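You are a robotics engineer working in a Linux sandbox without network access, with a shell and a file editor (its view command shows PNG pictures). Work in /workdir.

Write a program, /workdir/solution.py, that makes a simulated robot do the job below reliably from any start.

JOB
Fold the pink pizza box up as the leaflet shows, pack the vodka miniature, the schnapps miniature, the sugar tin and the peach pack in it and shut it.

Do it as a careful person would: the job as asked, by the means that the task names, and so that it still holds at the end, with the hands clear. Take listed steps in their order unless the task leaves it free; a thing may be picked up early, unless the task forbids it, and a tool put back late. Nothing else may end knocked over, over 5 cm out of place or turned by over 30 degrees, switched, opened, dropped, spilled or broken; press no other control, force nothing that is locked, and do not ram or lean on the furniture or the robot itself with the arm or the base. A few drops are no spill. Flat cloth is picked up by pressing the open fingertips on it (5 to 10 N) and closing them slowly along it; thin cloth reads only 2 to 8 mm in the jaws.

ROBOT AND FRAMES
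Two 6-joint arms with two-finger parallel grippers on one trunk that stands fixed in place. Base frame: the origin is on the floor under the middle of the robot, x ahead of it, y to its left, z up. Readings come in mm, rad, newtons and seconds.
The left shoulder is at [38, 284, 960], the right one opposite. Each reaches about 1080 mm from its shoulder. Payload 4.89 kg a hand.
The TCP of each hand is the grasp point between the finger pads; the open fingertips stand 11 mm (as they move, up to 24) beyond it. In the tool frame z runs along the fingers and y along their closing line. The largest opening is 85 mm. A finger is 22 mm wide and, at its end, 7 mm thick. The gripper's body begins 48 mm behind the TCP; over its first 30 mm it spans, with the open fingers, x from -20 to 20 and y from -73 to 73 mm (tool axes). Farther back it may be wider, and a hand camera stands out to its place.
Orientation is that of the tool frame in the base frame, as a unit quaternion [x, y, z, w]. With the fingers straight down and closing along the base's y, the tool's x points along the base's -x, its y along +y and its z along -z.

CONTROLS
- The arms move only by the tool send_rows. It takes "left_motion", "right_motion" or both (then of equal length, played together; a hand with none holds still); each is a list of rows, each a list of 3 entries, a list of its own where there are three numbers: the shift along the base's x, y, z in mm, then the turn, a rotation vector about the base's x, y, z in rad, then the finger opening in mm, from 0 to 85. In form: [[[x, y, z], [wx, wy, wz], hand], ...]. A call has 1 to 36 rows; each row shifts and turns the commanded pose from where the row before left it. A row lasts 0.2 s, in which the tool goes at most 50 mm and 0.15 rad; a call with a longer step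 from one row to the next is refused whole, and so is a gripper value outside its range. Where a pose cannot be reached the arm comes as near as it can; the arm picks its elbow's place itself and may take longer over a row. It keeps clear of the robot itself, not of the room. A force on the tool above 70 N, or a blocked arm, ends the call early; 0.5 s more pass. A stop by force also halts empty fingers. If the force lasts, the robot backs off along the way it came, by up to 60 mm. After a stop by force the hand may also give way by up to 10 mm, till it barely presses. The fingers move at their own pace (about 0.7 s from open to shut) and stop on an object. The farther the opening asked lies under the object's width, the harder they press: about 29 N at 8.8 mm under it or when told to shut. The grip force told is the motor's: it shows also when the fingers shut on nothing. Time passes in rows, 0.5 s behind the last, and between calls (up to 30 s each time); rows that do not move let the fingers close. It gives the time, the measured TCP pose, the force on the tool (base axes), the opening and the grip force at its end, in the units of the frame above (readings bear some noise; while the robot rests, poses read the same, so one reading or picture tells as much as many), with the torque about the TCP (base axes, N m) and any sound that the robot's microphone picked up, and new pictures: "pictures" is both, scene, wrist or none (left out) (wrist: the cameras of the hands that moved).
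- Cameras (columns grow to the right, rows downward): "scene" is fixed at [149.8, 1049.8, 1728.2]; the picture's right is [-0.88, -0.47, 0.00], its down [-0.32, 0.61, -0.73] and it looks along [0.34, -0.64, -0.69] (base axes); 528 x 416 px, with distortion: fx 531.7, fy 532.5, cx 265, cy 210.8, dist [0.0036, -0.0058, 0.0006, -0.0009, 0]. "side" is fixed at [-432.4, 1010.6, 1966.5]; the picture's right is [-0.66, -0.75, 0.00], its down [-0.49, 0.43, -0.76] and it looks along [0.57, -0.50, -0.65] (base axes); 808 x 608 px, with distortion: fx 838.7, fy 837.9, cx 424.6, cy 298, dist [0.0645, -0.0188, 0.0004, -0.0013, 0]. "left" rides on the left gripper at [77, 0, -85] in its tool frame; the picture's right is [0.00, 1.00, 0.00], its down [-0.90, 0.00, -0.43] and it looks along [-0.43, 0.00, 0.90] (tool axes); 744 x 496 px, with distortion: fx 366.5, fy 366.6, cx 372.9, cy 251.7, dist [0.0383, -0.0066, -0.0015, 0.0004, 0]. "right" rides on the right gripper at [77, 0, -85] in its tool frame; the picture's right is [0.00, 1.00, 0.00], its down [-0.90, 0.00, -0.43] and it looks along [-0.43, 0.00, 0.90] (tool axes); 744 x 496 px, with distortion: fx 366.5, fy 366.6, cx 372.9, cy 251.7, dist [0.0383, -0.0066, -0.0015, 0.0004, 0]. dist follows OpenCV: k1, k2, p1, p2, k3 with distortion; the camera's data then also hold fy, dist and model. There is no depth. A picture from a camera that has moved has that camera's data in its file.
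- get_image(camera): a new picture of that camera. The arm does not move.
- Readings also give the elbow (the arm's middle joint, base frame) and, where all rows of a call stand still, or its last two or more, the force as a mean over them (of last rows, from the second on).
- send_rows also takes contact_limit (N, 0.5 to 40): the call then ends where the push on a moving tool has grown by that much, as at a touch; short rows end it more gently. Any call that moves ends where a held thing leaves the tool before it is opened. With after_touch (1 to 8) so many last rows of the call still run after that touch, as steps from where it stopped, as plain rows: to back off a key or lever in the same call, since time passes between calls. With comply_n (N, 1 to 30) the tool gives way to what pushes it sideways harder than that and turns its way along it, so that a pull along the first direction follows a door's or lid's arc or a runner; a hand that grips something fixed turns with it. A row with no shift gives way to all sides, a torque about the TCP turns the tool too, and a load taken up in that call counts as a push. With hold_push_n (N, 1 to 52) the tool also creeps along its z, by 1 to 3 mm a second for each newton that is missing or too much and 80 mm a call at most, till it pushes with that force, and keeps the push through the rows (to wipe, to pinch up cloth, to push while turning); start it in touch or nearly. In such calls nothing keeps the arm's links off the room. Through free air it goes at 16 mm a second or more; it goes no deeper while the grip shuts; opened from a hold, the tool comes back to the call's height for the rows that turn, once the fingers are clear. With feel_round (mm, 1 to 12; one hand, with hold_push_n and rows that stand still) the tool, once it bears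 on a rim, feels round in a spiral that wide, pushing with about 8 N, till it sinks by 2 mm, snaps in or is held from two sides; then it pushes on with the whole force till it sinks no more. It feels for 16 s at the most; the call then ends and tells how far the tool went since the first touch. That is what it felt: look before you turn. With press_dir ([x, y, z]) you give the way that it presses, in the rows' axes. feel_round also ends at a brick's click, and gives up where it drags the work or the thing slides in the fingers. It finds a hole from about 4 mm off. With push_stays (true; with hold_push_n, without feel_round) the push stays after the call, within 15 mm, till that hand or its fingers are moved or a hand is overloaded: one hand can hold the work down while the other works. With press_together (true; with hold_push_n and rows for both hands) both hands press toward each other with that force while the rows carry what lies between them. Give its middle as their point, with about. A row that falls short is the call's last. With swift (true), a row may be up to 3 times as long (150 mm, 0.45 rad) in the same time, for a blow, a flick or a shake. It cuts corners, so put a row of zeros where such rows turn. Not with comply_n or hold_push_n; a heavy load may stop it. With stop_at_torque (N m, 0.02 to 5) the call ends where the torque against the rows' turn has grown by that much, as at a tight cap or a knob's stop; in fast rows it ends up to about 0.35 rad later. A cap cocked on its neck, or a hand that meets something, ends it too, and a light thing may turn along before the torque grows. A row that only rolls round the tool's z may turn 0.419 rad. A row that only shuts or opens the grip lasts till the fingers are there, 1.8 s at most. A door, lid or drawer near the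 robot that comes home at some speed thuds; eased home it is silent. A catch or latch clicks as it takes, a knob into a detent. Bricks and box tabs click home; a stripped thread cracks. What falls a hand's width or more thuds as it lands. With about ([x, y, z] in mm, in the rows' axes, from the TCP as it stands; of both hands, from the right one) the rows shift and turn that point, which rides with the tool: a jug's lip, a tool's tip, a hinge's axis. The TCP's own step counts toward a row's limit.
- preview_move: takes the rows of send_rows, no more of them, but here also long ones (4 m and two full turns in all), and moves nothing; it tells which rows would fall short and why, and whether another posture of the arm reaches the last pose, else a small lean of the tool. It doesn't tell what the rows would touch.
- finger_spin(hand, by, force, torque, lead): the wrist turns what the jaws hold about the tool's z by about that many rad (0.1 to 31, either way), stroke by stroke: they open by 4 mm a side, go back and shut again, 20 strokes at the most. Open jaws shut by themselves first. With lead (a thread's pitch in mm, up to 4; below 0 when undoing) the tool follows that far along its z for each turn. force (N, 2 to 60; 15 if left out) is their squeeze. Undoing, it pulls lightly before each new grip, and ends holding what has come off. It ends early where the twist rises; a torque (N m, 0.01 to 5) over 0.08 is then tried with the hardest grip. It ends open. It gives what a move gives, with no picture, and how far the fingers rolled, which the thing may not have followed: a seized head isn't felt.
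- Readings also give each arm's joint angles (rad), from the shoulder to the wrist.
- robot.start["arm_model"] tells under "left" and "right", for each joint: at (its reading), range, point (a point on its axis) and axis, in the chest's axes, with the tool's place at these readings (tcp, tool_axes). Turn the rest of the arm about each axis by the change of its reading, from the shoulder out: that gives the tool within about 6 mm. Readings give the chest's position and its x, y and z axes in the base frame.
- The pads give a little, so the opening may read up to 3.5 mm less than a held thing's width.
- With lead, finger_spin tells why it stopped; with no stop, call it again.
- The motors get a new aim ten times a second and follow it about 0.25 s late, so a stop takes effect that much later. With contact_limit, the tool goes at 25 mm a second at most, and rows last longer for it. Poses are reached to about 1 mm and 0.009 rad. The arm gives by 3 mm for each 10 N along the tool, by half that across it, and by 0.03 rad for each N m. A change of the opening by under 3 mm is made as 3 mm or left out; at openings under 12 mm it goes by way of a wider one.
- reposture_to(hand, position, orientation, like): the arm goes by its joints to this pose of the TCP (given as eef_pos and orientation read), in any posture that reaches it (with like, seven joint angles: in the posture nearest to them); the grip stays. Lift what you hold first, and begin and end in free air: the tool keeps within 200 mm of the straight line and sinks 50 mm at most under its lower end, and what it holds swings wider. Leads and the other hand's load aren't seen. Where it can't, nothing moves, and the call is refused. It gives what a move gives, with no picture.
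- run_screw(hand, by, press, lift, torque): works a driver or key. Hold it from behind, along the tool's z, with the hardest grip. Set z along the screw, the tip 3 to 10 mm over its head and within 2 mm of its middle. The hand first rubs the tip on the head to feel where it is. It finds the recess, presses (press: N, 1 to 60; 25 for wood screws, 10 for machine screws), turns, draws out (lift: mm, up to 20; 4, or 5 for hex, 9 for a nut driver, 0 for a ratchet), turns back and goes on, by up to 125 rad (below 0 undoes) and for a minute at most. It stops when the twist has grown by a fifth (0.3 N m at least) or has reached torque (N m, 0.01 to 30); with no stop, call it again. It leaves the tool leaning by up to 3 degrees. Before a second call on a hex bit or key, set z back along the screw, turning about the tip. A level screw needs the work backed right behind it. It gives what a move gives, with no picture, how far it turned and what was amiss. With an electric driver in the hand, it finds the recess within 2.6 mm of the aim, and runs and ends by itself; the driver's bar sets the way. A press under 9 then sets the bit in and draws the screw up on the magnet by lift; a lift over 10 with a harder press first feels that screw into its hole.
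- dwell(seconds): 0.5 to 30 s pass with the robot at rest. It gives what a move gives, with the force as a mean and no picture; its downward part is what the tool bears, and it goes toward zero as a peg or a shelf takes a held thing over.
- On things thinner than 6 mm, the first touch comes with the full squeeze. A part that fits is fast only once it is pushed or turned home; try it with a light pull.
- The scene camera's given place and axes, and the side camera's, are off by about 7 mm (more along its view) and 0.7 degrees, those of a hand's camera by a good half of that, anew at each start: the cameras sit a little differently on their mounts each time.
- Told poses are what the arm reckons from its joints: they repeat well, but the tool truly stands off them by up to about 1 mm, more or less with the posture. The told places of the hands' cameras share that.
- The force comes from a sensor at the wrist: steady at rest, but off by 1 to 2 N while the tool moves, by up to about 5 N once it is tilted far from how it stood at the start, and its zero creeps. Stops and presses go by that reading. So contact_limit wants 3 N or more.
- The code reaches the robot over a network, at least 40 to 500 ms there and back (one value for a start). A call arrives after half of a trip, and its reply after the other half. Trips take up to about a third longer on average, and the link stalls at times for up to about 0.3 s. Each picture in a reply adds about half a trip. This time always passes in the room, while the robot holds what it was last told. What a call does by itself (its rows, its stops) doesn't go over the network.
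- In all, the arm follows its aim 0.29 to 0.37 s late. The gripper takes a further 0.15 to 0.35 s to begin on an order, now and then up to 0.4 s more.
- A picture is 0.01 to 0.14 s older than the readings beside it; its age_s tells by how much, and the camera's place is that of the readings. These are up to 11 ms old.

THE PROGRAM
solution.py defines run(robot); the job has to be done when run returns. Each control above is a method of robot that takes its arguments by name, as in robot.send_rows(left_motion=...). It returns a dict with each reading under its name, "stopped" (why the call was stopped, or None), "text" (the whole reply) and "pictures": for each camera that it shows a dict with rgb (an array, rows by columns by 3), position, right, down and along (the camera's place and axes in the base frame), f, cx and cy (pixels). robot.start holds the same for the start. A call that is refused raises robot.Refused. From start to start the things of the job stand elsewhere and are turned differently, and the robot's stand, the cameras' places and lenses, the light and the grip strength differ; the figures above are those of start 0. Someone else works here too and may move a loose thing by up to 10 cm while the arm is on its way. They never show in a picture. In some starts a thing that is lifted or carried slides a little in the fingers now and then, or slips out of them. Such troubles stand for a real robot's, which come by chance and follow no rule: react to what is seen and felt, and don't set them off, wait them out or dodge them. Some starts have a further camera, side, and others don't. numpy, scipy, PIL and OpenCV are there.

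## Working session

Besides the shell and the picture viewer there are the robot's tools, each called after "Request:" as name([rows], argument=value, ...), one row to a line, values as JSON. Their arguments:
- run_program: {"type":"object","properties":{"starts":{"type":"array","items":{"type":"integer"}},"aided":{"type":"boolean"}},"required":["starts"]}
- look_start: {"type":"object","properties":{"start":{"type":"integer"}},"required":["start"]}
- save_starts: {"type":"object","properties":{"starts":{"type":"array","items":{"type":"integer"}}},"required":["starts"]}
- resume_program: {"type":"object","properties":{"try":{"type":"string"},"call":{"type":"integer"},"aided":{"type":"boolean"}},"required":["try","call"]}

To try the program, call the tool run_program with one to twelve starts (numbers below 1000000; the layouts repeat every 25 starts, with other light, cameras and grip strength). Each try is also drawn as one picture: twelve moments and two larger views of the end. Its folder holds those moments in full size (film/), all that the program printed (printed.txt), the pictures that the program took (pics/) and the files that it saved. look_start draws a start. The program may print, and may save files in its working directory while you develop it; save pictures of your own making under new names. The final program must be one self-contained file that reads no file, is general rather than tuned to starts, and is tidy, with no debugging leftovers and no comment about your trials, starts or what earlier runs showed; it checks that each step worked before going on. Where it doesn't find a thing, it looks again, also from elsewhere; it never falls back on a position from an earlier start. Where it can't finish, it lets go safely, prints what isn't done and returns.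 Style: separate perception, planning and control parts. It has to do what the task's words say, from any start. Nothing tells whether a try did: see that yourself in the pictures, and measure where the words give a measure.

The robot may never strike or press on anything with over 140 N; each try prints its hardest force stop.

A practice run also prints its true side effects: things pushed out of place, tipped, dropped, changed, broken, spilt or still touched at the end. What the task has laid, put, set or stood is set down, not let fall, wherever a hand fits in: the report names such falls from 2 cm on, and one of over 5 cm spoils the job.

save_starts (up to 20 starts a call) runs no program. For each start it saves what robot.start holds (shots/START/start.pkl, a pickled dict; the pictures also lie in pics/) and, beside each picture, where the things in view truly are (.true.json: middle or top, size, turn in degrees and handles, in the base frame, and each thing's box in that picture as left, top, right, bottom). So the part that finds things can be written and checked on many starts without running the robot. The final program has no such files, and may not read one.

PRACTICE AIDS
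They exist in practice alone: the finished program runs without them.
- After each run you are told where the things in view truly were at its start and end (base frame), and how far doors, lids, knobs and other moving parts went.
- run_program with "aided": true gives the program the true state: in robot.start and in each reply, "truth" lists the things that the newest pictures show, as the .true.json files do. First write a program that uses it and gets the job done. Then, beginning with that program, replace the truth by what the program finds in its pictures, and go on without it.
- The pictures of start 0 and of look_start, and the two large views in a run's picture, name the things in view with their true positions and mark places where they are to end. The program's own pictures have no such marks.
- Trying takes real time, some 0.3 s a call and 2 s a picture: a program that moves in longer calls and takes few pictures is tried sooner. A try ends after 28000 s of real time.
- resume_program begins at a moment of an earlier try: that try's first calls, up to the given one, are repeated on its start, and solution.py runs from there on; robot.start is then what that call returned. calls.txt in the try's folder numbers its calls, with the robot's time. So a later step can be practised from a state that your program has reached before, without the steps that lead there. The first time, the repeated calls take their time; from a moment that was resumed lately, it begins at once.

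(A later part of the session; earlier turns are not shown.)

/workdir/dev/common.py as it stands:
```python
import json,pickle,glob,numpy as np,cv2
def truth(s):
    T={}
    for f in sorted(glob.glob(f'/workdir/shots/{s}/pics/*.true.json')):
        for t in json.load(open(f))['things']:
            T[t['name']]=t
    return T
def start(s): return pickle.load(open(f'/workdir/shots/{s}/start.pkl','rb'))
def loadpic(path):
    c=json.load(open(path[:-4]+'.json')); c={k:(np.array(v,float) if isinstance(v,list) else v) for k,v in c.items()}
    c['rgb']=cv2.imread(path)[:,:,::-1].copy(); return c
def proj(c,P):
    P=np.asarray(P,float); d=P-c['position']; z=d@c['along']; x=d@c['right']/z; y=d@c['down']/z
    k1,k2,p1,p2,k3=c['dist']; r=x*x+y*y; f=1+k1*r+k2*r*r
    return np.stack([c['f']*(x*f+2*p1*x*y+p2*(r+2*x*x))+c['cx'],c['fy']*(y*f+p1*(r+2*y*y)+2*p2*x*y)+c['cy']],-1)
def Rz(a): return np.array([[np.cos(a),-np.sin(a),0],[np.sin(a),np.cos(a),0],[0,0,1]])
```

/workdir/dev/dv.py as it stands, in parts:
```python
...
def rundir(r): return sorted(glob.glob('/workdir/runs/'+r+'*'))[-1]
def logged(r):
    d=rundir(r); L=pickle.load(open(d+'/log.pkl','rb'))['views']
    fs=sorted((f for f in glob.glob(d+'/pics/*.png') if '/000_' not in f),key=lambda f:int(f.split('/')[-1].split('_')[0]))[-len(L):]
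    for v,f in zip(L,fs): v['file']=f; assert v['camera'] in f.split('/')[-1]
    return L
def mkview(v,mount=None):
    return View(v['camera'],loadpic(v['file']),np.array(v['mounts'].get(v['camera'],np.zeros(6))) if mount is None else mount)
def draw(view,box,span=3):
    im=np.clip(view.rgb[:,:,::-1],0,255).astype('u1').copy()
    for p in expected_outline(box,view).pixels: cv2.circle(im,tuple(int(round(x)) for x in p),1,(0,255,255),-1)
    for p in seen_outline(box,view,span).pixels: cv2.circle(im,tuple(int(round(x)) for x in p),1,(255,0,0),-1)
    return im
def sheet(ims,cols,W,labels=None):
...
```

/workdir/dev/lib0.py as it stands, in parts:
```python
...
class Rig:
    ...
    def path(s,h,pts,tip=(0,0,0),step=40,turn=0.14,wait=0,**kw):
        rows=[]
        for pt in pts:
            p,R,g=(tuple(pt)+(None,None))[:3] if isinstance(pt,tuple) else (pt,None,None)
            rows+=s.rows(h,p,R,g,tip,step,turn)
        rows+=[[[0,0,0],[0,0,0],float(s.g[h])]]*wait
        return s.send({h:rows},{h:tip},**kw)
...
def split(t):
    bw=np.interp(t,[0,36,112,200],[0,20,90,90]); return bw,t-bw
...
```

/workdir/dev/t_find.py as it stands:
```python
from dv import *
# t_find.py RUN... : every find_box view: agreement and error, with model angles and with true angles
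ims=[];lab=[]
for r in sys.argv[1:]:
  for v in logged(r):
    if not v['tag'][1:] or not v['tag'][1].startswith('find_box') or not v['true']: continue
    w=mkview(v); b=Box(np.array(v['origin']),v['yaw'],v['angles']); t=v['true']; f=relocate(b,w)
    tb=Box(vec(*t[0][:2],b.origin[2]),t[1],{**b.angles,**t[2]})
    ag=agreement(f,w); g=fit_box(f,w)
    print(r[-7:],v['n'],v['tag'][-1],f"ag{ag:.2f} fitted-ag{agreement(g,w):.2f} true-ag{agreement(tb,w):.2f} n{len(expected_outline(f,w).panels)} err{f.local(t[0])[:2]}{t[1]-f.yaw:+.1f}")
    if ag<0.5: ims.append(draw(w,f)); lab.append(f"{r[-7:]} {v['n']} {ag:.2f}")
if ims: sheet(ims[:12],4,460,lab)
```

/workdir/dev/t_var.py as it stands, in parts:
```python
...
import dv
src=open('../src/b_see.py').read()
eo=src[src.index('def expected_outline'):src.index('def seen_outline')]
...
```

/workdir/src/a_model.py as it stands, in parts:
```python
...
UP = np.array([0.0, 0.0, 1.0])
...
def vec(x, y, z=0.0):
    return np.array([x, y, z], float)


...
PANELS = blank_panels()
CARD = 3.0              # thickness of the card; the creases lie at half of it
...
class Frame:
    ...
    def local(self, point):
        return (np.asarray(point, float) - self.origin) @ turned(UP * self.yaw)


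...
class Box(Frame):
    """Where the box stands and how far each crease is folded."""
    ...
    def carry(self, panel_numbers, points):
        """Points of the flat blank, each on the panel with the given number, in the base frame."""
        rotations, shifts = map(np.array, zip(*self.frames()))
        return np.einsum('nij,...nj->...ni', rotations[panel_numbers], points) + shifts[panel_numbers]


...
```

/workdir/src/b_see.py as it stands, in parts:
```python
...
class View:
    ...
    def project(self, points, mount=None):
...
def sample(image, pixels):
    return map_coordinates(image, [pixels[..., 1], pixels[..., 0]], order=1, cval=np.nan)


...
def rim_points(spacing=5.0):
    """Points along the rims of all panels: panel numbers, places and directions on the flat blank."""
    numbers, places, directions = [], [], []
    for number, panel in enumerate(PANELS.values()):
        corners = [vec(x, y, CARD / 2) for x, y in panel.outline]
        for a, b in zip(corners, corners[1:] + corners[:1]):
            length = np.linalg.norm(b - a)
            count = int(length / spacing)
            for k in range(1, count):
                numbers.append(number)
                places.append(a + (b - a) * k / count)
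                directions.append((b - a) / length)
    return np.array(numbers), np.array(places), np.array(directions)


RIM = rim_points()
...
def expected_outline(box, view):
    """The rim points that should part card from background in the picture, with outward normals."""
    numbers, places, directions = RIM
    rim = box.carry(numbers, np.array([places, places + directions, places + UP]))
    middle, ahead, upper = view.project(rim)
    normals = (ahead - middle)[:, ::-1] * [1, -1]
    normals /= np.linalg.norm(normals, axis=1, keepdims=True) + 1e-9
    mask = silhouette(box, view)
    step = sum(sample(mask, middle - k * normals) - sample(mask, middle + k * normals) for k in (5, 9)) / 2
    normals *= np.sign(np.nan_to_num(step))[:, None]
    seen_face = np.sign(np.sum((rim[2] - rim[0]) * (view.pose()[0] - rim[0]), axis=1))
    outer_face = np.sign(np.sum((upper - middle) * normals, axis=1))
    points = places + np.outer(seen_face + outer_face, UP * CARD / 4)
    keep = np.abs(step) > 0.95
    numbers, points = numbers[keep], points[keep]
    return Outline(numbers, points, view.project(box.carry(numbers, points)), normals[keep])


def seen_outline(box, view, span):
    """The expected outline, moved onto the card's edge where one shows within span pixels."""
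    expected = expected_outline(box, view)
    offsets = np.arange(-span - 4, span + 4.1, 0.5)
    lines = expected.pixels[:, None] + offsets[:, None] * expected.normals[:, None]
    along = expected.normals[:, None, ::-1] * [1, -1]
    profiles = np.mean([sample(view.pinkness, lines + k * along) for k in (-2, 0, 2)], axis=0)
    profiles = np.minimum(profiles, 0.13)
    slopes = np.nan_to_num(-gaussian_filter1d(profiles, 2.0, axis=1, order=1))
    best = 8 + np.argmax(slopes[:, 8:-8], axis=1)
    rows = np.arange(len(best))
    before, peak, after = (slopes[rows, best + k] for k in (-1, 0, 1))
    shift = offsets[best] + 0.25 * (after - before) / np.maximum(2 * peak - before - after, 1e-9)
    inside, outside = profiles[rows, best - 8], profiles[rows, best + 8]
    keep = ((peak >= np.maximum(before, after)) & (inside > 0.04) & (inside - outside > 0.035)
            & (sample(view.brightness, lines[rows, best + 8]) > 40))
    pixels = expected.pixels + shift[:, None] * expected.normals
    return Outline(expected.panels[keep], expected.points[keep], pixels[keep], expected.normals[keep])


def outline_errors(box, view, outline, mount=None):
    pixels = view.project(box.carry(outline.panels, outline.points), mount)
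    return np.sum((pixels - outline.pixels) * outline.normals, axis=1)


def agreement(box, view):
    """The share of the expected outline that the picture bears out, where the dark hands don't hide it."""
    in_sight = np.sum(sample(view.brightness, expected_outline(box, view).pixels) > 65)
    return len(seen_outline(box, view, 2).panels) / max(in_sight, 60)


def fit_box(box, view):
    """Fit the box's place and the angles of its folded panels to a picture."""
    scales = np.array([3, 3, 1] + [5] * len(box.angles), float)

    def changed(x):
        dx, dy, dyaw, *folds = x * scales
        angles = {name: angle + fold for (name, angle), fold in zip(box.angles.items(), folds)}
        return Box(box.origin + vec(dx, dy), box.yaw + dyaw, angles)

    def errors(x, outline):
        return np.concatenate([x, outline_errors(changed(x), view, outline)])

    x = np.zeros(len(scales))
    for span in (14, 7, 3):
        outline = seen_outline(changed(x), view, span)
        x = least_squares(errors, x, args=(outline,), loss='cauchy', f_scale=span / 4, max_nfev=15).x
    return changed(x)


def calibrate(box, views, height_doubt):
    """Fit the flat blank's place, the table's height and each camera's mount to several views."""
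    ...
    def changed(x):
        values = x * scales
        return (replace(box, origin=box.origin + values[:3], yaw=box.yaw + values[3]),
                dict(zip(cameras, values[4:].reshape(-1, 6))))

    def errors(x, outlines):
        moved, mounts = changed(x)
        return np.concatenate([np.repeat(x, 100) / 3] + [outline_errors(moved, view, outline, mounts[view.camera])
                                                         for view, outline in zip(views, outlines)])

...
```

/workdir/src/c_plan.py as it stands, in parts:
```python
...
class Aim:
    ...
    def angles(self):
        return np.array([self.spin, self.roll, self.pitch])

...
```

```bash
cd /workdir && cat > dev/t_look.py <<'E'
from dv import *
# t_look.py RUN... : every look view: error of the fit in place and angles
ims=[];lab=[]
SH=lambda n:''.join(w[0] for w in n.split()).upper()
for r in sys.argv[1:]:
  st=pickle.load(open(rundir(r)+'/log.pkl','rb'))['states']
  for v in logged(r):
    if not v['tag'][1:] or not v['tag'][1].startswith('look') or not v['true'] or v['n'] not in st: continue
    w=mkview(v); b=Box(np.array(v['origin']),v['yaw'],st[v['n']]['angles']); t=v['true']; f=fit_box(b,w)
    e=f.local(t[0])[:2]; bad={SH(k):(round(a),round(t[2][k])) for k,a in f.angles.items() if k in t[2] and abs(a-t[2][k])>5 and 'ear' not in k}
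    if np.abs(e).max()>2.5 or bad:
        print(r[-7:],v['n'],v['tag'][2],v['tag'][-1],f"ag{agreement(f,w):.2f} n{len(seen_outline(f,w,2).panels)} err{e}{t[1]-f.yaw:+.1f}",bad)
        if np.abs(e).max()>3: ims.append(draw(w,f)); lab.append(f"{r[-7:]} {v['n']}")
if ims: sheet(ims[:6],3,560,lab)
E
python3 dev/t_look.py 037_start12 036_start12 035_start6 035_start13
```

```text
start12 127 bend_front:10 lock_front:3 ag1.24 n131 err[0.6 0.2]-0.1 {'WT': (54, 43)}
start12 139 roll_in:18 lock_front:5 ag1.36 n113 err[-0.3 -0.5]-0.1 {'WT': (88, 77), 'IW': (91, 102)}
start12 158 fold_ear:18 fold_ear:18 ag1.23 n79 err[-0.3 -1.5]-0.2 {'RS': (134, 90)}
start12 173 fold_ear:18 fold_ear:18 ag0.99 n67 err[ 1.8 -1.1]+0.3 {'LS': (113, 90)}
start12 200 fold_panel:14 fold_wing:3 ag0.44 n48 err[-10.7  -5.1]-1.8 {'LS': (46, 90), 'RW': (108, 94)}
start12 211 catch_edge:3 fold_wing:3 ag1.27 n132 err[ 2.4 -1.7]+0.2 {'RW': (100, 94)}
start12 223 fold_panel:14 fold_wing:3 ag0.98 n112 err[ 2.4 -1.4]+0.1 {'LW': (167, 93)}
start12 232 catch_edge:3 fold_flap:3 ag0.84 n99 err[ 0.9 -0.5]+0.2 {'LW': (105, 93)}
start12 243 fold_panel:14 fold_flap:3 ag0.83 n85 err[ 0.6 -2.1]+0.1 {'LW': (105, 93), 'F': (72, 66)}
start12 252 raise_back_wall:6 raise_back_wall:6 ag0.97 n164 err[ 0.8 -0.8]-0.1 {'LW': (182, 93)}
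start12 263 measure_lid:2 raise_back_wall:16 ag0.98 n269 err[1.9 0.7]+0.2 {'LS': (139, 90), 'WT': (125, 92), 'RW': (101, 94), 'LW': (107, 93)}
start12 271 raise_back_wall:6 raise_back_wall:6 ag0.88 n133 err[ 0.9 -3.9]-0.1 {'LW': (105, 93), 'F': (163, 67)}
start12 282 measure_lid:2 raise_back_wall:16 ag1.16 n324 err[2.1 1.2]+0.1 {'LS': (140, 90), 'WT': (124, 92), 'RW': (100, 94), 'LW': (105, 93)}
start12 127 bend_front:10 lock_front:3 ag1.16 n136 err[0.6 0.2]+0.1 {'WT': (54, 43)}
start12 194 fold_ear:14 fold_ear:14 ag1.25 n84 err[ 1.8 -1.4]+0.2 {'LS': (112, 89)}
start12 200 fold_ear:26 fold_ear:26 ag1.15 n102 err[ 2.2 -1.4]+0.4 {'LS': (156, 89)}
start12 221 fold_panel:14 fold_wing:3 ag0.64 n84 err[-3.6 -2.3]-0.1 {'LS': (67, 89), 'RW': (105, 94)}
start12 230 catch_edge:3 fold_wing:3 ag1.15 n120 err[ 1.8 -1.3]+0.0 {'RW': (100, 94)}
start12 242 fold_panel:14 fold_wing:3 ag0.99 n121 err[ 1. -1.]+0.0 {'LS': (95, 89), 'RW': (99, 94), 'LW': (185, 94)}
start12 251 catch_edge:3 fold_flap:3 ag0.81 n92 err[ 0.  -0.9]+0.3 {'LS': (95, 89), 'RW': (100, 94), 'LW': (105, 94)}
start12 262 fold_panel:14 fold_flap:3 ag0.72 n80 err[-0.9 -4.6]+0.1 {'LS': (82, 89), 'RS': (130, 90), 'LW': (105, 94), 'F': (76, 66)}
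start12 277 raise_back_wall:6 raise_back_wall:6 ag0.90 n109 err[ 0.7 -1.4]-0.1 {'LS': (95, 89), 'LW': (106, 94)}
start12 288 measure_lid:2 raise_back_wall:16 ag1.05 n266 err[1.8 0.5]+0.2 {'LS': (140, 89), 'WT': (126, 88), 'RW': (100, 94), 'LW': (107, 94)}
start12 298 raise_back_wall:6 raise_back_wall:6 ag0.91 n149 err[-0.2  0.2]+0.2 {'LS': (95, 89), 'LW': (181, 94)}
start12 309 measure_lid:2 raise_back_wall:16 ag1.00 n270 err[-0.1 -1.9]+0.1 {'LS': (95, 89), 'WT': (129, 88), 'LW': (139, 94)}
start12 386 measure_lid:2 shut_lid:3 ag1.04 n292 err[-0.5 -1.9]+0.1 {'LS': (95, 89), 'RS': (94, 89), 'WT': (128, 88), 'LW': (140, 94)}
start12 403 measure_lid:2 shut_lid:15 ag0.89 n244 err[ 0.7 -2.2]+0.0 {'LS': (95, 89), 'RS': (94, 89), 'WT': (129, 80), 'IW': (91, 99), 'LW': (137, 94), 'F': (86, 56)}
start12 408 measure_lid:2 shut_lid:3 ag1.00 n270 err[ 0.3 -1.7]-0.0 {'LS': (95, 89), 'RS': (94, 89), 'WT': (128, 80), 'IW': (91, 99), 'LW': (136, 94)}
start12 425 measure_lid:2 shut_lid:15 ag0.93 n240 err[ 0.2 -2. ]+0.2 {'LS': (95, 89), 'RS': (94, 89), 'WT': (128, 80), 'IW': (91, 99), 'LW': (137, 94), 'F': (86, 57)}
start12 430 measure_lid:2 shut_lid:3 ag1.04 n289 err[ 1.3 -2.1]+0.1 {'LS': (139, 89), 'WT': (128, 80), 'IW': (91, 99), 'RW': (100, 94), 'LW': (137, 94), 'F': (82, 57)}
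start12 447 measure_lid:2 shut_lid:15 ag0.93 n258 err[ 0.6 -1.9]+0.4 {'LS': (95, 89), 'WT': (128, 80), 'IW': (91, 99), 'LW': (137, 94), 'F': (80, 56)}
start12 452 measure_lid:2 shut_lid:3 ag0.91 n247 err[ 0.4 -1.7]+0.4 {'LS': (95, 89), 'WT': (128, 80), 'IW': (91, 99), 'LW': (136, 94), 'F': (79, 56)}
start12 469 measure_lid:2 shut_lid:15 ag0.90 n246 err[ 0.5 -1.8]+0.2 {'LS': (95, 89), 'WT': (128, 80), 'IW': (91, 99), 'LW': (137, 94), 'F': (86, 57)}
_start6 79 fold_ear:14 fold_ear:14 ag0.94 n95 err[ 0.4 -1.6]-0.1 {'LS': (95, 89)}
_start6 97 fold_ear:14 fold_ear:14 ag1.08 n110 err[ 1.7 -1.7]-0.1 {'LS': (126, 89), 'RS': (95, 90)}
_start6 106 fold_ear:26 fold_ear:26 ag0.89 n135 err[ 1.5 -1.4]-0.2 {'LS': (168, 89)}
_start6 127 bend_front:10 lock_front:4 ag0.89 n157 err[1.1 0.2]-0.2 {'WT': (53, 44)}
_start6 164 fold_ear:14 fold_ear:14 ag1.06 n104 err[-0.8 -2.5]-0.1 {'RS': (158, 90), 'WT': (81, 88), 'IW': (98, 91)}
_start6 170 fold_ear:26 fold_ear:26 ag0.96 n120 err[-0.3 -2.6]-0.1 {'WT': (81, 88), 'IW': (98, 91)}
_start6 179 fold_ear:14 fold_ear:14 ag1.01 n116 err[ 1.6 -3. ]+0.2 {'LS': (111, 90), 'WT': (81, 88), 'IW': (98, 91)}
_start6 185 fold_ear:26 fold_ear:26 ag0.98 n163 err[ 0.6 -2.7]-0.1 {'WT': (82, 88), 'IW': (98, 91)}
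_start6 194 catch_edge:3 fold_wing:3 ag0.90 n140 err[-0.9 -2.2]-0.5 {'WT': (81, 88), 'IW': (98, 91)}
_start6 206 fold_panel:14 fold_wing:3 ag1.01 n69 err[-0.2 -2.4]-0.3 {'RS': (102, 90), 'WT': (81, 88), 'IW': (98, 91)}
_start6 215 catch_edge:3 fold_wing:3 ag0.84 n127 err[-0.7 -2.2]-0.1 {'WT': (81, 88), 'IW': (98, 91), 'RW': (100, 94)}
_start6 227 fold_panel:14 fold_wing:3 ag0.67 n80 err[ 2.4 -2.3]-0.7 {'WT': (81, 88), 'IW': (98, 91), 'LW': (106, 94)}
_start6 236 catch_edge:3 fold_flap:3 ag0.78 n100 err[ 0.3 -1.8]+0.1 {'WT': (81, 88), 'IW': (98, 91), 'LW': (105, 94)}
_start6 247 fold_panel:14 fold_flap:3 ag0.74 n77 err[-0.6 -4.9]-0.1 {'LS': (82, 90), 'WT': (81, 88), 'IW': (99, 91), 'LW': (110, 94), 'F': (73, 65)}
_start6 256 raise_back_wall:6 raise_back_wall:6 ag0.81 n123 err[ 0.3 -2.9]-0.0 {'LS': (82, 90), 'WT': (81, 88), 'IW': (98, 91), 'RW': (99, 94), 'LW': (105, 94)}
_start6 267 measure_lid:2 raise_back_wall:16 ag0.95 n379 err[1. 1.]-0.1 {'LS': (141, 90), 'WT': (128, 88), 'IW': (98, 91), 'LW': (137, 94)}
start13 79 fold_ear:14 fold_ear:14 ag0.80 n78 err[ 0.  -0.7]-0.1 {'LS': (95, 88)}
start13 97 fold_ear:14 fold_ear:14 ag0.94 n110 err[ 1.3 -0.5]-0.1 {'LS': (125, 88)}
start13 106 fold_ear:26 fold_ear:26 ag0.74 n137 err[ 1.4 -0.5]-0.2 {'LS': (168, 88)}
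start13 115 catch_edge:3 lock_front:4 ag0.88 n87 err[ 0.6 -0.4]-0.2 {'LS': (95, 88)}
start13 127 bend_front:10 lock_front:4 ag0.72 n111 err[0.5 1.3]-0.1 {'LS': (95, 87), 'WT': (51, 42)}
start13 156 fold_ear:14 fold_ear:14 ag0.93 n65 err[ 0.8 -1.7]+0.2 {'FW': (98, 89), 'WT': (81, 90), 'IW': (98, 89)}
start13 162 fold_ear:26 fold_ear:26 ag0.96 n115 err[ 0.  -1.5]-0.1 {'WT': (81, 90), 'IW': (98, 89)}
start13 171 fold_ear:14 fold_ear:14 ag1.96 n135 err[ 1.2 -2. ]+0.1 {'LS': (115, 90), 'WT': (81, 90), 'IW': (98, 89)}
start13 177 fold_ear:26 fold_ear:26 ag1.13 n142 err[ 2.1 -1.7]+0.4 {'LS': (171, 90), 'WT': (82, 90), 'IW': (98, 89)}
start13 186 catch_edge:3 fold_wing:3 ag0.99 n138 err[-0.4 -1.7]-0.1 {'WT': (81, 90), 'IW': (98, 89)}
start13 198 fold_panel:14 fold_wing:3 ag1.00 n74 err[ 0.4 -1.3]+0.1 {'WT': (81, 90), 'IW': (98, 89)}
start13 207 catch_edge:3 fold_wing:3 ag1.07 n130 err[ 0.5 -0.6]+0.3 {'WT': (81, 90), 'IW': (98, 89), 'RW': (101, 95)}
start13 219 fold_panel:14 fold_wing:3 ag0.77 n58 err[ 0.3 -0. ]+0.2 {'WT': (81, 90), 'IW': (98, 89)}
start13 228 catch_edge:3 fold_flap:3 ag0.97 n89 err[ 0.5 -0.5]+0.2 {'WT': (81, 90), 'IW': (98, 89)}
start13 239 fold_panel:14 fold_flap:3 ag0.82 n81 err[ 0.3 -1.6]+0.1 {'WT': (81, 90), 'IW': (98, 89), 'LW': (103, 94)}
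start13 248 raise_back_wall:6 raise_back_wall:6 ag0.87 n106 err[-0.2 -1.2]+0.1 {'WT': (81, 90), 'IW': (98, 89)}
start13 259 measure_lid:2 raise_back_wall:16 ag1.17 n386 err[1.2 0.8]-0.1 {'LS': (141, 90), 'WT': (129, 90), 'IW': (98, 89), 'LW': (140, 94)}
```

View /workdir/dev/m.png

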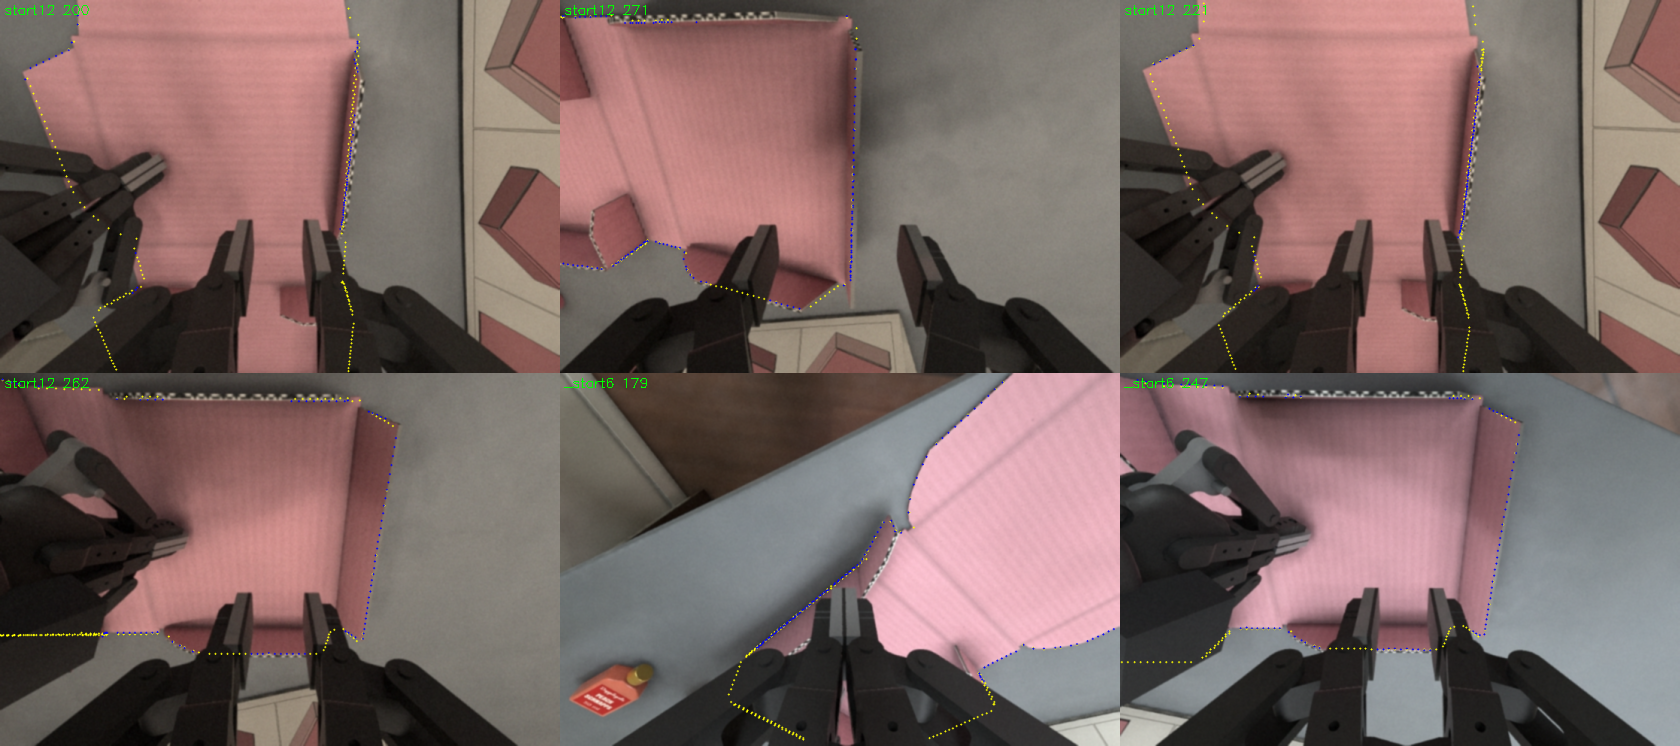

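```bash
cd /workdir && cat > dev/ed.py <<'E'
def sub(f,a,b):
    s=open('/workdir/src/'+f).read(); assert s.count(a)==1,(f,a,s.count(a)); open('/workdir/src/'+f,'w').write(s.replace(a,b))
def between(f,a,b,new):
    s=open('/workdir/src/'+f).read(); i=s.index(a); j=s.index(b,i) if b else len(s); open('/workdir/src/'+f,'w').write(s[:i]+new+s[j:])
E
python3 - <<'E'
import sys; sys.path.insert(0,'dev')
from ed import *
sub('b_see.py','''np.concatenate([x, outline_errors(changed(x), view, outline)])''','''np.concatenate([prior(x), outline_errors(changed(x), view, outline)])''')
sub('b_see.py','''def fit_box(box, view):''','''def prior(deviations):
    """The deviations as many small errors, which a robust loss does not discount."""
    return np.repeat(deviations, 100) / 10


def fit_box(box, view):''')
sub('b_see.py','''        return np.concatenate([np.repeat(x, 100) / 3] + [outline_errors(moved, view, outline, mounts[view.camera])
                                                         for view, outline in zip(views, outlines)])''','''        return np.concatenate([3.3 * prior(x)] + [outline_errors(moved, view, outline, mounts[view.camera])
                                                  for view, outline in zip(views, outlines)])''')
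E
sed -i 's/abs(a-t\[2\]\[k\])>5/abs(a-t[2][k])>13/' dev/t_look.py; time python3 dev/t_look.py 037_start12 036_start12 035_start6 035_start13; python3 dev/t_find.py 036_start12 035_start6 035_start13 | awk '{split($4,a,"g"); if (a[2]<0.75) print}'
```

```text
start12 200 fold_panel:14 fold_wing:3 ag0.43 n45 err[-9.8 -4.8]-1.7 {'RW': (108, 94)}
start12 223 fold_panel:14 fold_wing:3 ag0.97 n111 err[ 2.  -1.5]+0.1 {'LW': (106, 93)}
start12 263 measure_lid:2 raise_back_wall:16 ag0.95 n264 err[1.1 0.8]+0.0 {'LW': (107, 93)}
start12 271 raise_back_wall:6 raise_back_wall:6 ag0.84 n144 err[ 1.9 -2.9]+0.3 {}
start12 282 measure_lid:2 raise_back_wall:16 ag1.15 n326 err[1.3 1.2]+0.0 {'LS': (104, 90), 'LW': (117, 93)}
start12 221 fold_panel:14 fold_wing:3 ag0.63 n79 err[-3.2 -2.1]+0.1 {}
start12 288 measure_lid:2 raise_back_wall:16 ag1.01 n263 err[1.1 0.5]+0.0 {'LS': (103, 89)}
start12 309 measure_lid:2 raise_back_wall:16 ag1.00 n271 err[-0.1 -1.7]+0.2 {'LW': (115, 94)}
start12 386 measure_lid:2 shut_lid:3 ag1.05 n292 err[-0.4 -1.5]+0.2 {'LW': (115, 94)}
start12 403 measure_lid:2 shut_lid:15 ag0.90 n243 err[ 0.4 -1.5]-0.0 {'WT': (96, 80), 'F': (87, 56)}
start12 408 measure_lid:2 shut_lid:3 ag0.91 n246 err[ 0.7 -1.5]-0.0 {'WT': (96, 80), 'F': (84, 56)}
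start12 425 measure_lid:2 shut_lid:15 ag0.94 n242 err[-0.  -1.5]+0.1 {'WT': (96, 80), 'F': (80, 57)}
start12 430 measure_lid:2 shut_lid:3 ag1.05 n294 err[ 0.2 -1.9]+0.1 {'WT': (96, 80), 'F': (80, 57)}
start12 447 measure_lid:2 shut_lid:15 ag0.91 n256 err[ 0.4 -1.3]+0.3 {'WT': (96, 80), 'F': (81, 56)}
start12 452 measure_lid:2 shut_lid:3 ag0.93 n247 err[ 0.4 -1.2]+0.4 {'WT': (96, 80), 'F': (81, 56)}
start12 469 measure_lid:2 shut_lid:15 ag0.91 n246 err[ 0.4 -1.2]+0.2 {'WT': (96, 80), 'F': (87, 57)}
_start6 97 fold_ear:14 fold_ear:14 ag1.13 n111 err[ 1.5 -1.7]-0.1 {'LS': (103, 89)}
_start6 170 fold_ear:26 fold_ear:26 ag0.97 n121 err[-0.3 -2.6]-0.1 {}
_start6 179 fold_ear:14 fold_ear:14 ag1.02 n116 err[ 1.4 -2.5]+0.2 {'LS': (103, 90)}
_start6 185 fold_ear:26 fold_ear:26 ag0.98 n162 err[ 0.6 -2.7]-0.1 {}
_start6 247 fold_panel:14 fold_flap:3 ag0.76 n81 err[ 0.8 -3.9]+0.0 {}
_start6 256 raise_back_wall:6 raise_back_wall:6 ag0.80 n133 err[ 0.7 -3.3]+0.1 {}
_start6 267 measure_lid:2 raise_back_wall:16 ag1.03 n338 err[0.2 0.7]-0.1 {'LS': (105, 90), 'LW': (116, 94)}
start13 97 fold_ear:14 fold_ear:14 ag1.03 n122 err[ 1.  -0.5]-0.3 {'LS': (104, 88)}
start13 171 fold_ear:14 fold_ear:14 ag1.93 n135 err[ 0.9 -1.7]+0.1 {'LS': (107, 90)}
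start13 259 measure_lid:2 raise_back_wall:16 ag1.18 n338 err[0.5 0.3]-0.0 {'LS': (104, 90)}
start12 320 pack:12 ag0.52 fitted-ag0.53 true-ag0.38 n81 err[-0.8  3.4]-0.6
start12 335 pack:12 ag0.32 fitted-ag0.37 true-ag0.25 n73 err[-0.6  0.2]-0.5
start12 337 pack:12 ag0.35 fitted-ag0.38 true-ag0.28 n68 err[-0.8  1.2]-0.6
start12 354 pack:12 ag0.63 fitted-ag0.63 true-ag0.24 n86 err[ 0.2 -1.3]+0.3
start12 356 pack:12 ag0.62 fitted-ag0.62 true-ag0.28 n87 err[-0.3 -1.4]+0.3
start12 371 pack:12 ag0.74 fitted-ag0.68 true-ag0.40 n74 err[3.  1.4]+0.3
start12 373 pack:12 ag0.73 fitted-ag0.68 true-ag0.55 n70 err[2.6 1.3]+0.3
_start6 210 fold_wing:2 ag0.68 fitted-ag0.70 true-ag0.60 n301 err[ 0.3 -1.9]-0.1
_start6 231 fold_flap:2 ag0.71 fitted-ag0.68 true-ag0.55 n139 err[ 3.4 -1.3]-0.6
_start6 278 pack:12 ag0.62 fitted-ag0.60 true-ag0.60 n70 err[-0.3 -1.7]-0.1
_start6 301 pack:12 ag0.18 fitted-ag0.15 true-ag0.13 n56 err[-3.2 -1.7]-1.2
_start6 303 pack:12 ag0.23 fitted-ag0.25 true-ag0.07 n54 err[-3.7 -2.4]-0.5
_start6 305 pack:12 ag0.74 fitted-ag0.75 true-ag0.42 n259 err[-3.5 -1.1]-0.3
_start6 320 pack:12 ag0.57 fitted-ag0.56 true-ag0.54 n79 err[-1.3 -0.1]-0.2
_start6 322 pack:12 ag0.49 fitted-ag0.51 true-ag0.32 n81 err[-1.1 -1.1]-0.2
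start13 277 pack:12 ag0.57 fitted-ag0.58 true-ag0.35 n82 err[0.6 0.8]+0.3
start13 292 pack:12 ag0.60 fitted-ag0.63 true-ag0.08 n88 err[-0.7 -0.5]-0.2
start13 294 pack:12 ag0.58 fitted-ag0.63 true-ag0.17 n88 err[-0.6 -1.4]-0.1
start13 296 pack:12 ag0.74 fitted-ag0.74 true-ag0.51 n216 err[ 0.3 -1.2]-0.2
real	0m10.776s
user	0m20.339s
sys	0m0.108s
```

```bash
cd /workdir && python3 - <<'E'
import sys; sys.path.insert(0,'dev')
from dv import *
ims=[]
for r,n in (('037_start12',200),('036_start12',221),('035_start6',247)):
    v=[v for v in logged(r) if v['n']==n][0]; w=mkview(v); t=v['true']; b=Box(np.array(v['origin']),v['yaw'],v['angles'])
    print({k:round(a,1) for k,a in t[2].items()}, v['T']['pink pizza box']['tilt'])
    ims+= [draw(w,b,14)]
    ims+=[cv2.cvtColor(np.clip(w.pinkness*1500+30,0,255).astype('u1'),cv2.COLOR_GRAY2BGR)]
sheet(ims[:4],2,744)
E
```

```text
{'left side': 90.1, 'right side': 90.1, 'left front ear': 89.6, 'right front ear': 89.6, 'left back ear': 92.5, 'right back ear': 91.3, 'front wall': 89.4, 'wall top': 92.3, 'inner wall': 86.8, 'back wall': -0.0, 'lid': 0.0, 'left wing': 0.2, 'right wing': 94.4, 'flap': 0.1} 0
{'left side': 89.4, 'right side': 89.5, 'left front ear': 89.6, 'right front ear': 89.6, 'left back ear': 84.9, 'right back ear': 83.3, 'front wall': 89.4, 'wall top': 88.4, 'inner wall': 90.8, 'back wall': -0.0, 'lid': 0.0, 'left wing': 0.2, 'right wing': 94.2, 'flap': 0.1} 0
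{'left side': 90.1, 'right side': 90.3, 'left front ear': 89.6, 'right front ear': 89.6, 'left back ear': 83.9, 'right back ear': 83.3, 'front wall': 89.4, 'wall top': 88.0, 'inner wall': 91.2, 'back wall': -0.1, 'lid': 0.1, 'left wing': 93.6, 'right wing': 94.4, 'flap': 65.0} 0
```

View /workdir/dev/m.png

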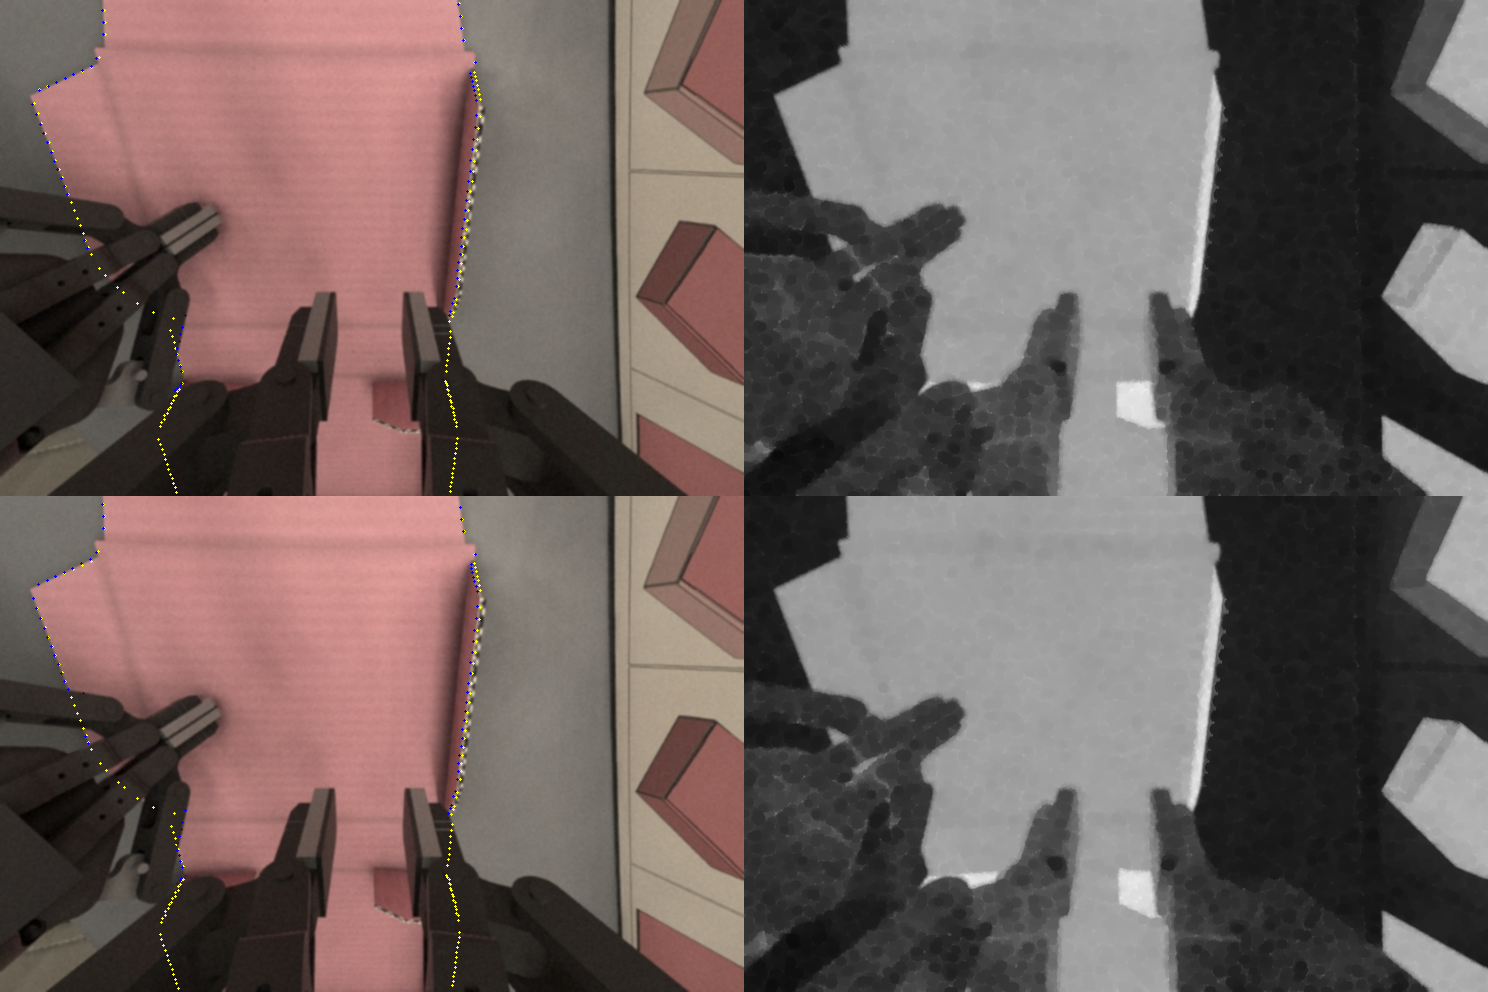

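```bash
cd /workdir && python3 - <<'E'
import sys; sys.path.insert(0,'dev')
from dv import *
numbers,places,dirs=RIM
tree=KDTree(places); hinge=np.array([any(numbers[j]!=numbers[i] and abs(np.cross(dirs[i],places[j]-places[i])[2])<0.1 for j in tree.query_ball_point(p,5)) for i,p in enumerate(places)])
print(hinge.mean())
rows=[]
for r in ('037_start12','035_start6','035_start13','035_start18'):
  for v in logged(r):
    if v['camera']=='scene' or not v['true'] or not v['mounts'] or 'pack' in v['tag'][-1] or 'measure' in ''.join(v['tag']): continue
    w=mkview(v); t=v['true']; b=Box(vec(*t[0][:2],v['origin'][2]),t[1],{**v['angles'],**t[2]})
    o=seen_outline(b,w,10)
    if len(o.panels)<30: continue
    e=-outline_errors(b,w,o)
    p0=o.points*[1,1,0]; a=w.project(b.carry(o.panels,p0)); c=w.project(b.carry(o.panels,p0+UP*3))
    th=np.abs(np.sum((a-c)*o.normals,1)); h=hinge[tree.query(o.points*[1,1,0]+UP*1.5)[1]]
    card=np.median(w.brightness[w.pinkness>0.07])
    rows.append(np.c_[e,th,h,np.isclose(o.points[:,2],1.5),sample(w.brightness,o.pixels+4*o.normals)/card,sample(w.brightness,o.pixels+10*o.normals)/card,np.full(len(e),card)])
R=np.concatenate(rows)
for h in (0,1):
  for vis in (0,1):
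    print('hinge',h,'edge visible',vis,[(f'{lo}-{hi}',int(m.sum()),round(float(np.median(R[m,0])),1)) for lo,hi in ((0,1),(1,2),(2,3),(3,4),(4,5),(5,6),(6,8),(8,20)) for m in [(R[:,2]==h)&(R[:,3]==vis)&(R[:,1]>=lo)&(R[:,1]<hi)] if m.sum()>5])
for c in (4,5):
  print([(lo,int(m.sum()),round(float(np.mean(np.abs(R[m,0])>4)),2)) for lo in np.arange(0.1,0.6,0.05).round(2).tolist() for m in [(R[:,c]>=lo)&(R[:,c]<lo+.05)] if m.sum()])
print(np.percentile(R[:,6],[0,10,50,90,100]))
E
```

```text
0.6893874029335634
hinge 0 edge visible 0 [('0-1', 948, 0.0), ('1-2', 534, -0.3), ('2-3', 1950, 0.0), ('3-4', 1083, -0.1), ('4-5', 435, -0.3), ('5-6', 65, -0.0), ('6-8', 102, -2.4)]
hinge 0 edge visible 1 [('0-1', 402, -0.1), ('1-2', 641, -1.1), ('2-3', 654, -2.0), ('3-4', 1319, -2.9), ('4-5', 744, -2.7), ('5-6', 574, -3.0), ('6-8', 537, -3.5), ('8-20', 30, -4.0)]
hinge 1 edge visible 0 [('0-1', 62, 1.0), ('1-2', 257, 0.9), ('2-3', 550, 0.6), ('3-4', 583, 0.1), ('4-5', 535, -0.5), ('5-6', 382, -0.4), ('6-8', 118, -0.6)]
hinge 1 edge visible 1 [('0-1', 447, 2.2), ('1-2', 484, 1.3), ('2-3', 179, 2.4), ('3-4', 214, 1.5), ('4-5', 183, 0.9), ('5-6', 77, 0.8), ('6-8', 23, 2.5)]
[(0.15, 93, 0.12), (0.2, 317, 0.15), (0.25, 516, 0.08), (0.3, 525, 0.05), (0.35, 515, 0.05), (0.4, 599, 0.07), (0.45, 755, 0.06), (0.5, 956, 0.06), (0.55, 1465, 0.08)]
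[(0.1, 3, 0.33), (0.15, 72, 0.19), (0.2, 388, 0.11), (0.25, 316, 0.15), (0.3, 574, 0.1), (0.35, 646, 0.13), (0.4, 437, 0.12), (0.45, 632, 0.1), (0.5, 855, 0.1), (0.55, 1240, 0.03)]
[133.9 151.7 189.8 240.1 254. ]
```

```bash
cd /workdir && cat > dev/t_acc.py <<'E'
from dv import *
# recalibrate from the survey views, then the error of every later look
for r in sys.argv[1:]:
    L=logged(r); st=pickle.load(open(rundir(r)+'/log.pkl','rb'))['states']
    sv=[v for v in L if v['tag'][-1].startswith('survey')][3:]; v=sv[-1]
    views=[mkview(x,np.zeros(6)) for x in sv]
    b,mounts=calibrate(Box(np.array(v['origin']),v['yaw']),views,0.3)
    E=[];A=[]
    for v in L[14:]:
        if not v['tag'][1:] or not v['tag'][1].startswith(('look','find_box')) or not v['true'] or v['n'] not in st or 'pack' in v['tag'][-1]: continue
        w=mkview(v,mounts[v['camera']]); t=v['true']; f=fit_box(Box(np.array(v['origin']),v['yaw'],st[v['n']]['angles']),w)
        E.append([*f.local(t[0])[:2],t[1]-f.yaw,agreement(f,w)]); A+=[abs(a-t[2][k]) for k,a in f.angles.items() if k in t[2]]
    E=np.array(E); np.set_printoptions(precision=2)
    print(r,'survey',b.local(sv[-1]['true'][0]),'ag',np.array([min(agreement(b,w) for w in views)]),'| mean',E.mean(0),'sd',E.std(0),'max',np.abs(E).max(0)[:3],'minag %.2f ang %.1f/%.0f'%(E[:,3].min(),np.mean(A),max(A)))
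E
R="035_start6 035_start13 035_start12 035_start18"; python3 dev/t_acc.py $R
python3 - <<'E'
import sys; sys.path.insert(0,'dev')
from ed import *
sub('b_see.py','''panel numbers, places and directions on the flat blank."""''','''panel numbers, places, directions, and which lie on creases."""''')
sub('b_see.py','''    return np.array(numbers), np.array(places), np.array(directions)
''','''    owners = [sum(abs(cv2.pointPolygonTest(np.float32(panel.outline), place[:2], True)) < 0.1 for panel in PANELS.values())
              for place in places]
    return np.array(numbers), np.array(places), np.array(directions), np.array(owners) > 1
''')
sub('b_see.py','numbers, places, directions = RIM','numbers, places, directions, on_crease = RIM')
sub('b_see.py','''    points = places + np.outer(seen_face + outer_face, UP * CARD / 4)
''','''    points = places + np.outer(np.where(on_crease, outer_face, seen_face), UP * CARD / 2)       # cut edges are not pink
''')
sub('b_see.py','''lines[rows, best + 8]) > 40))''','''lines[rows, best + 8]) > 50))''')
E
python3 dev/t_acc.py $R
```

```text
035_start6 survey [ 0.22 -1.6   0.41] ag [0.64] | mean [ 0.51 -1.6  -0.13  0.9 ] sd [0.78 0.97 0.2  0.11] max [3.19 3.89 0.77] minag 0.67 ang 3.2/23
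035_start13 survey [ 0.05 -0.54  0.1 ] ag [0.88] | mean [ 0.31 -0.58 -0.    0.94] sd [0.36 0.76 0.15 0.21] max [0.97 1.87 0.33] minag 0.73 ang 3.6/23
035_start12 survey [ 0.96 -0.52  0.28] ag [0.91] | mean [ 1.93 -1.04  0.1   0.79] sd [2.06 1.5  0.15 0.19] max [6.11 5.84 0.52] minag 0.55 ang 17.1/92
035_start18 survey [ 1.06 -0.18  0.19] ag [0.74] | mean [ 0.49  3.68 -0.16  0.73] sd [2.02 5.67 0.34 0.26] max [ 7.38 15.5   1.12] minag 0.23 ang 18.5/86
035_start6 survey [ 0.22 -1.6   0.41] ag [0.57] | mean [ 0.43 -1.6  -0.14  0.9 ] sd [0.55 0.76 0.22 0.12] max [2.42 3.47 1.03] minag 0.63 ang 2.9/19
035_start13 survey [ 0.05 -0.55  0.1 ] ag [0.87] | mean [ 0.28 -0.56  0.    0.93] sd [0.39 0.59 0.15 0.09] max [1.   1.58 0.32] minag 0.78 ang 3.2/23
035_start12 survey [ 0.96 -0.54  0.28] ag [0.91] | mean [ 1.41 -0.68  0.09  0.77] sd [1.5  1.36 0.14 0.16] max [4.89 4.58 0.53] minag 0.57 ang 16.9/95
035_start18 survey [ 1.06 -0.19  0.19] ag [0.73] | mean [ 0.73  3.48 -0.13  0.73] sd [1.73 5.24 0.42 0.26] max [ 5.6  15.46  1.18] minag 0.17 ang 18.2/86
```

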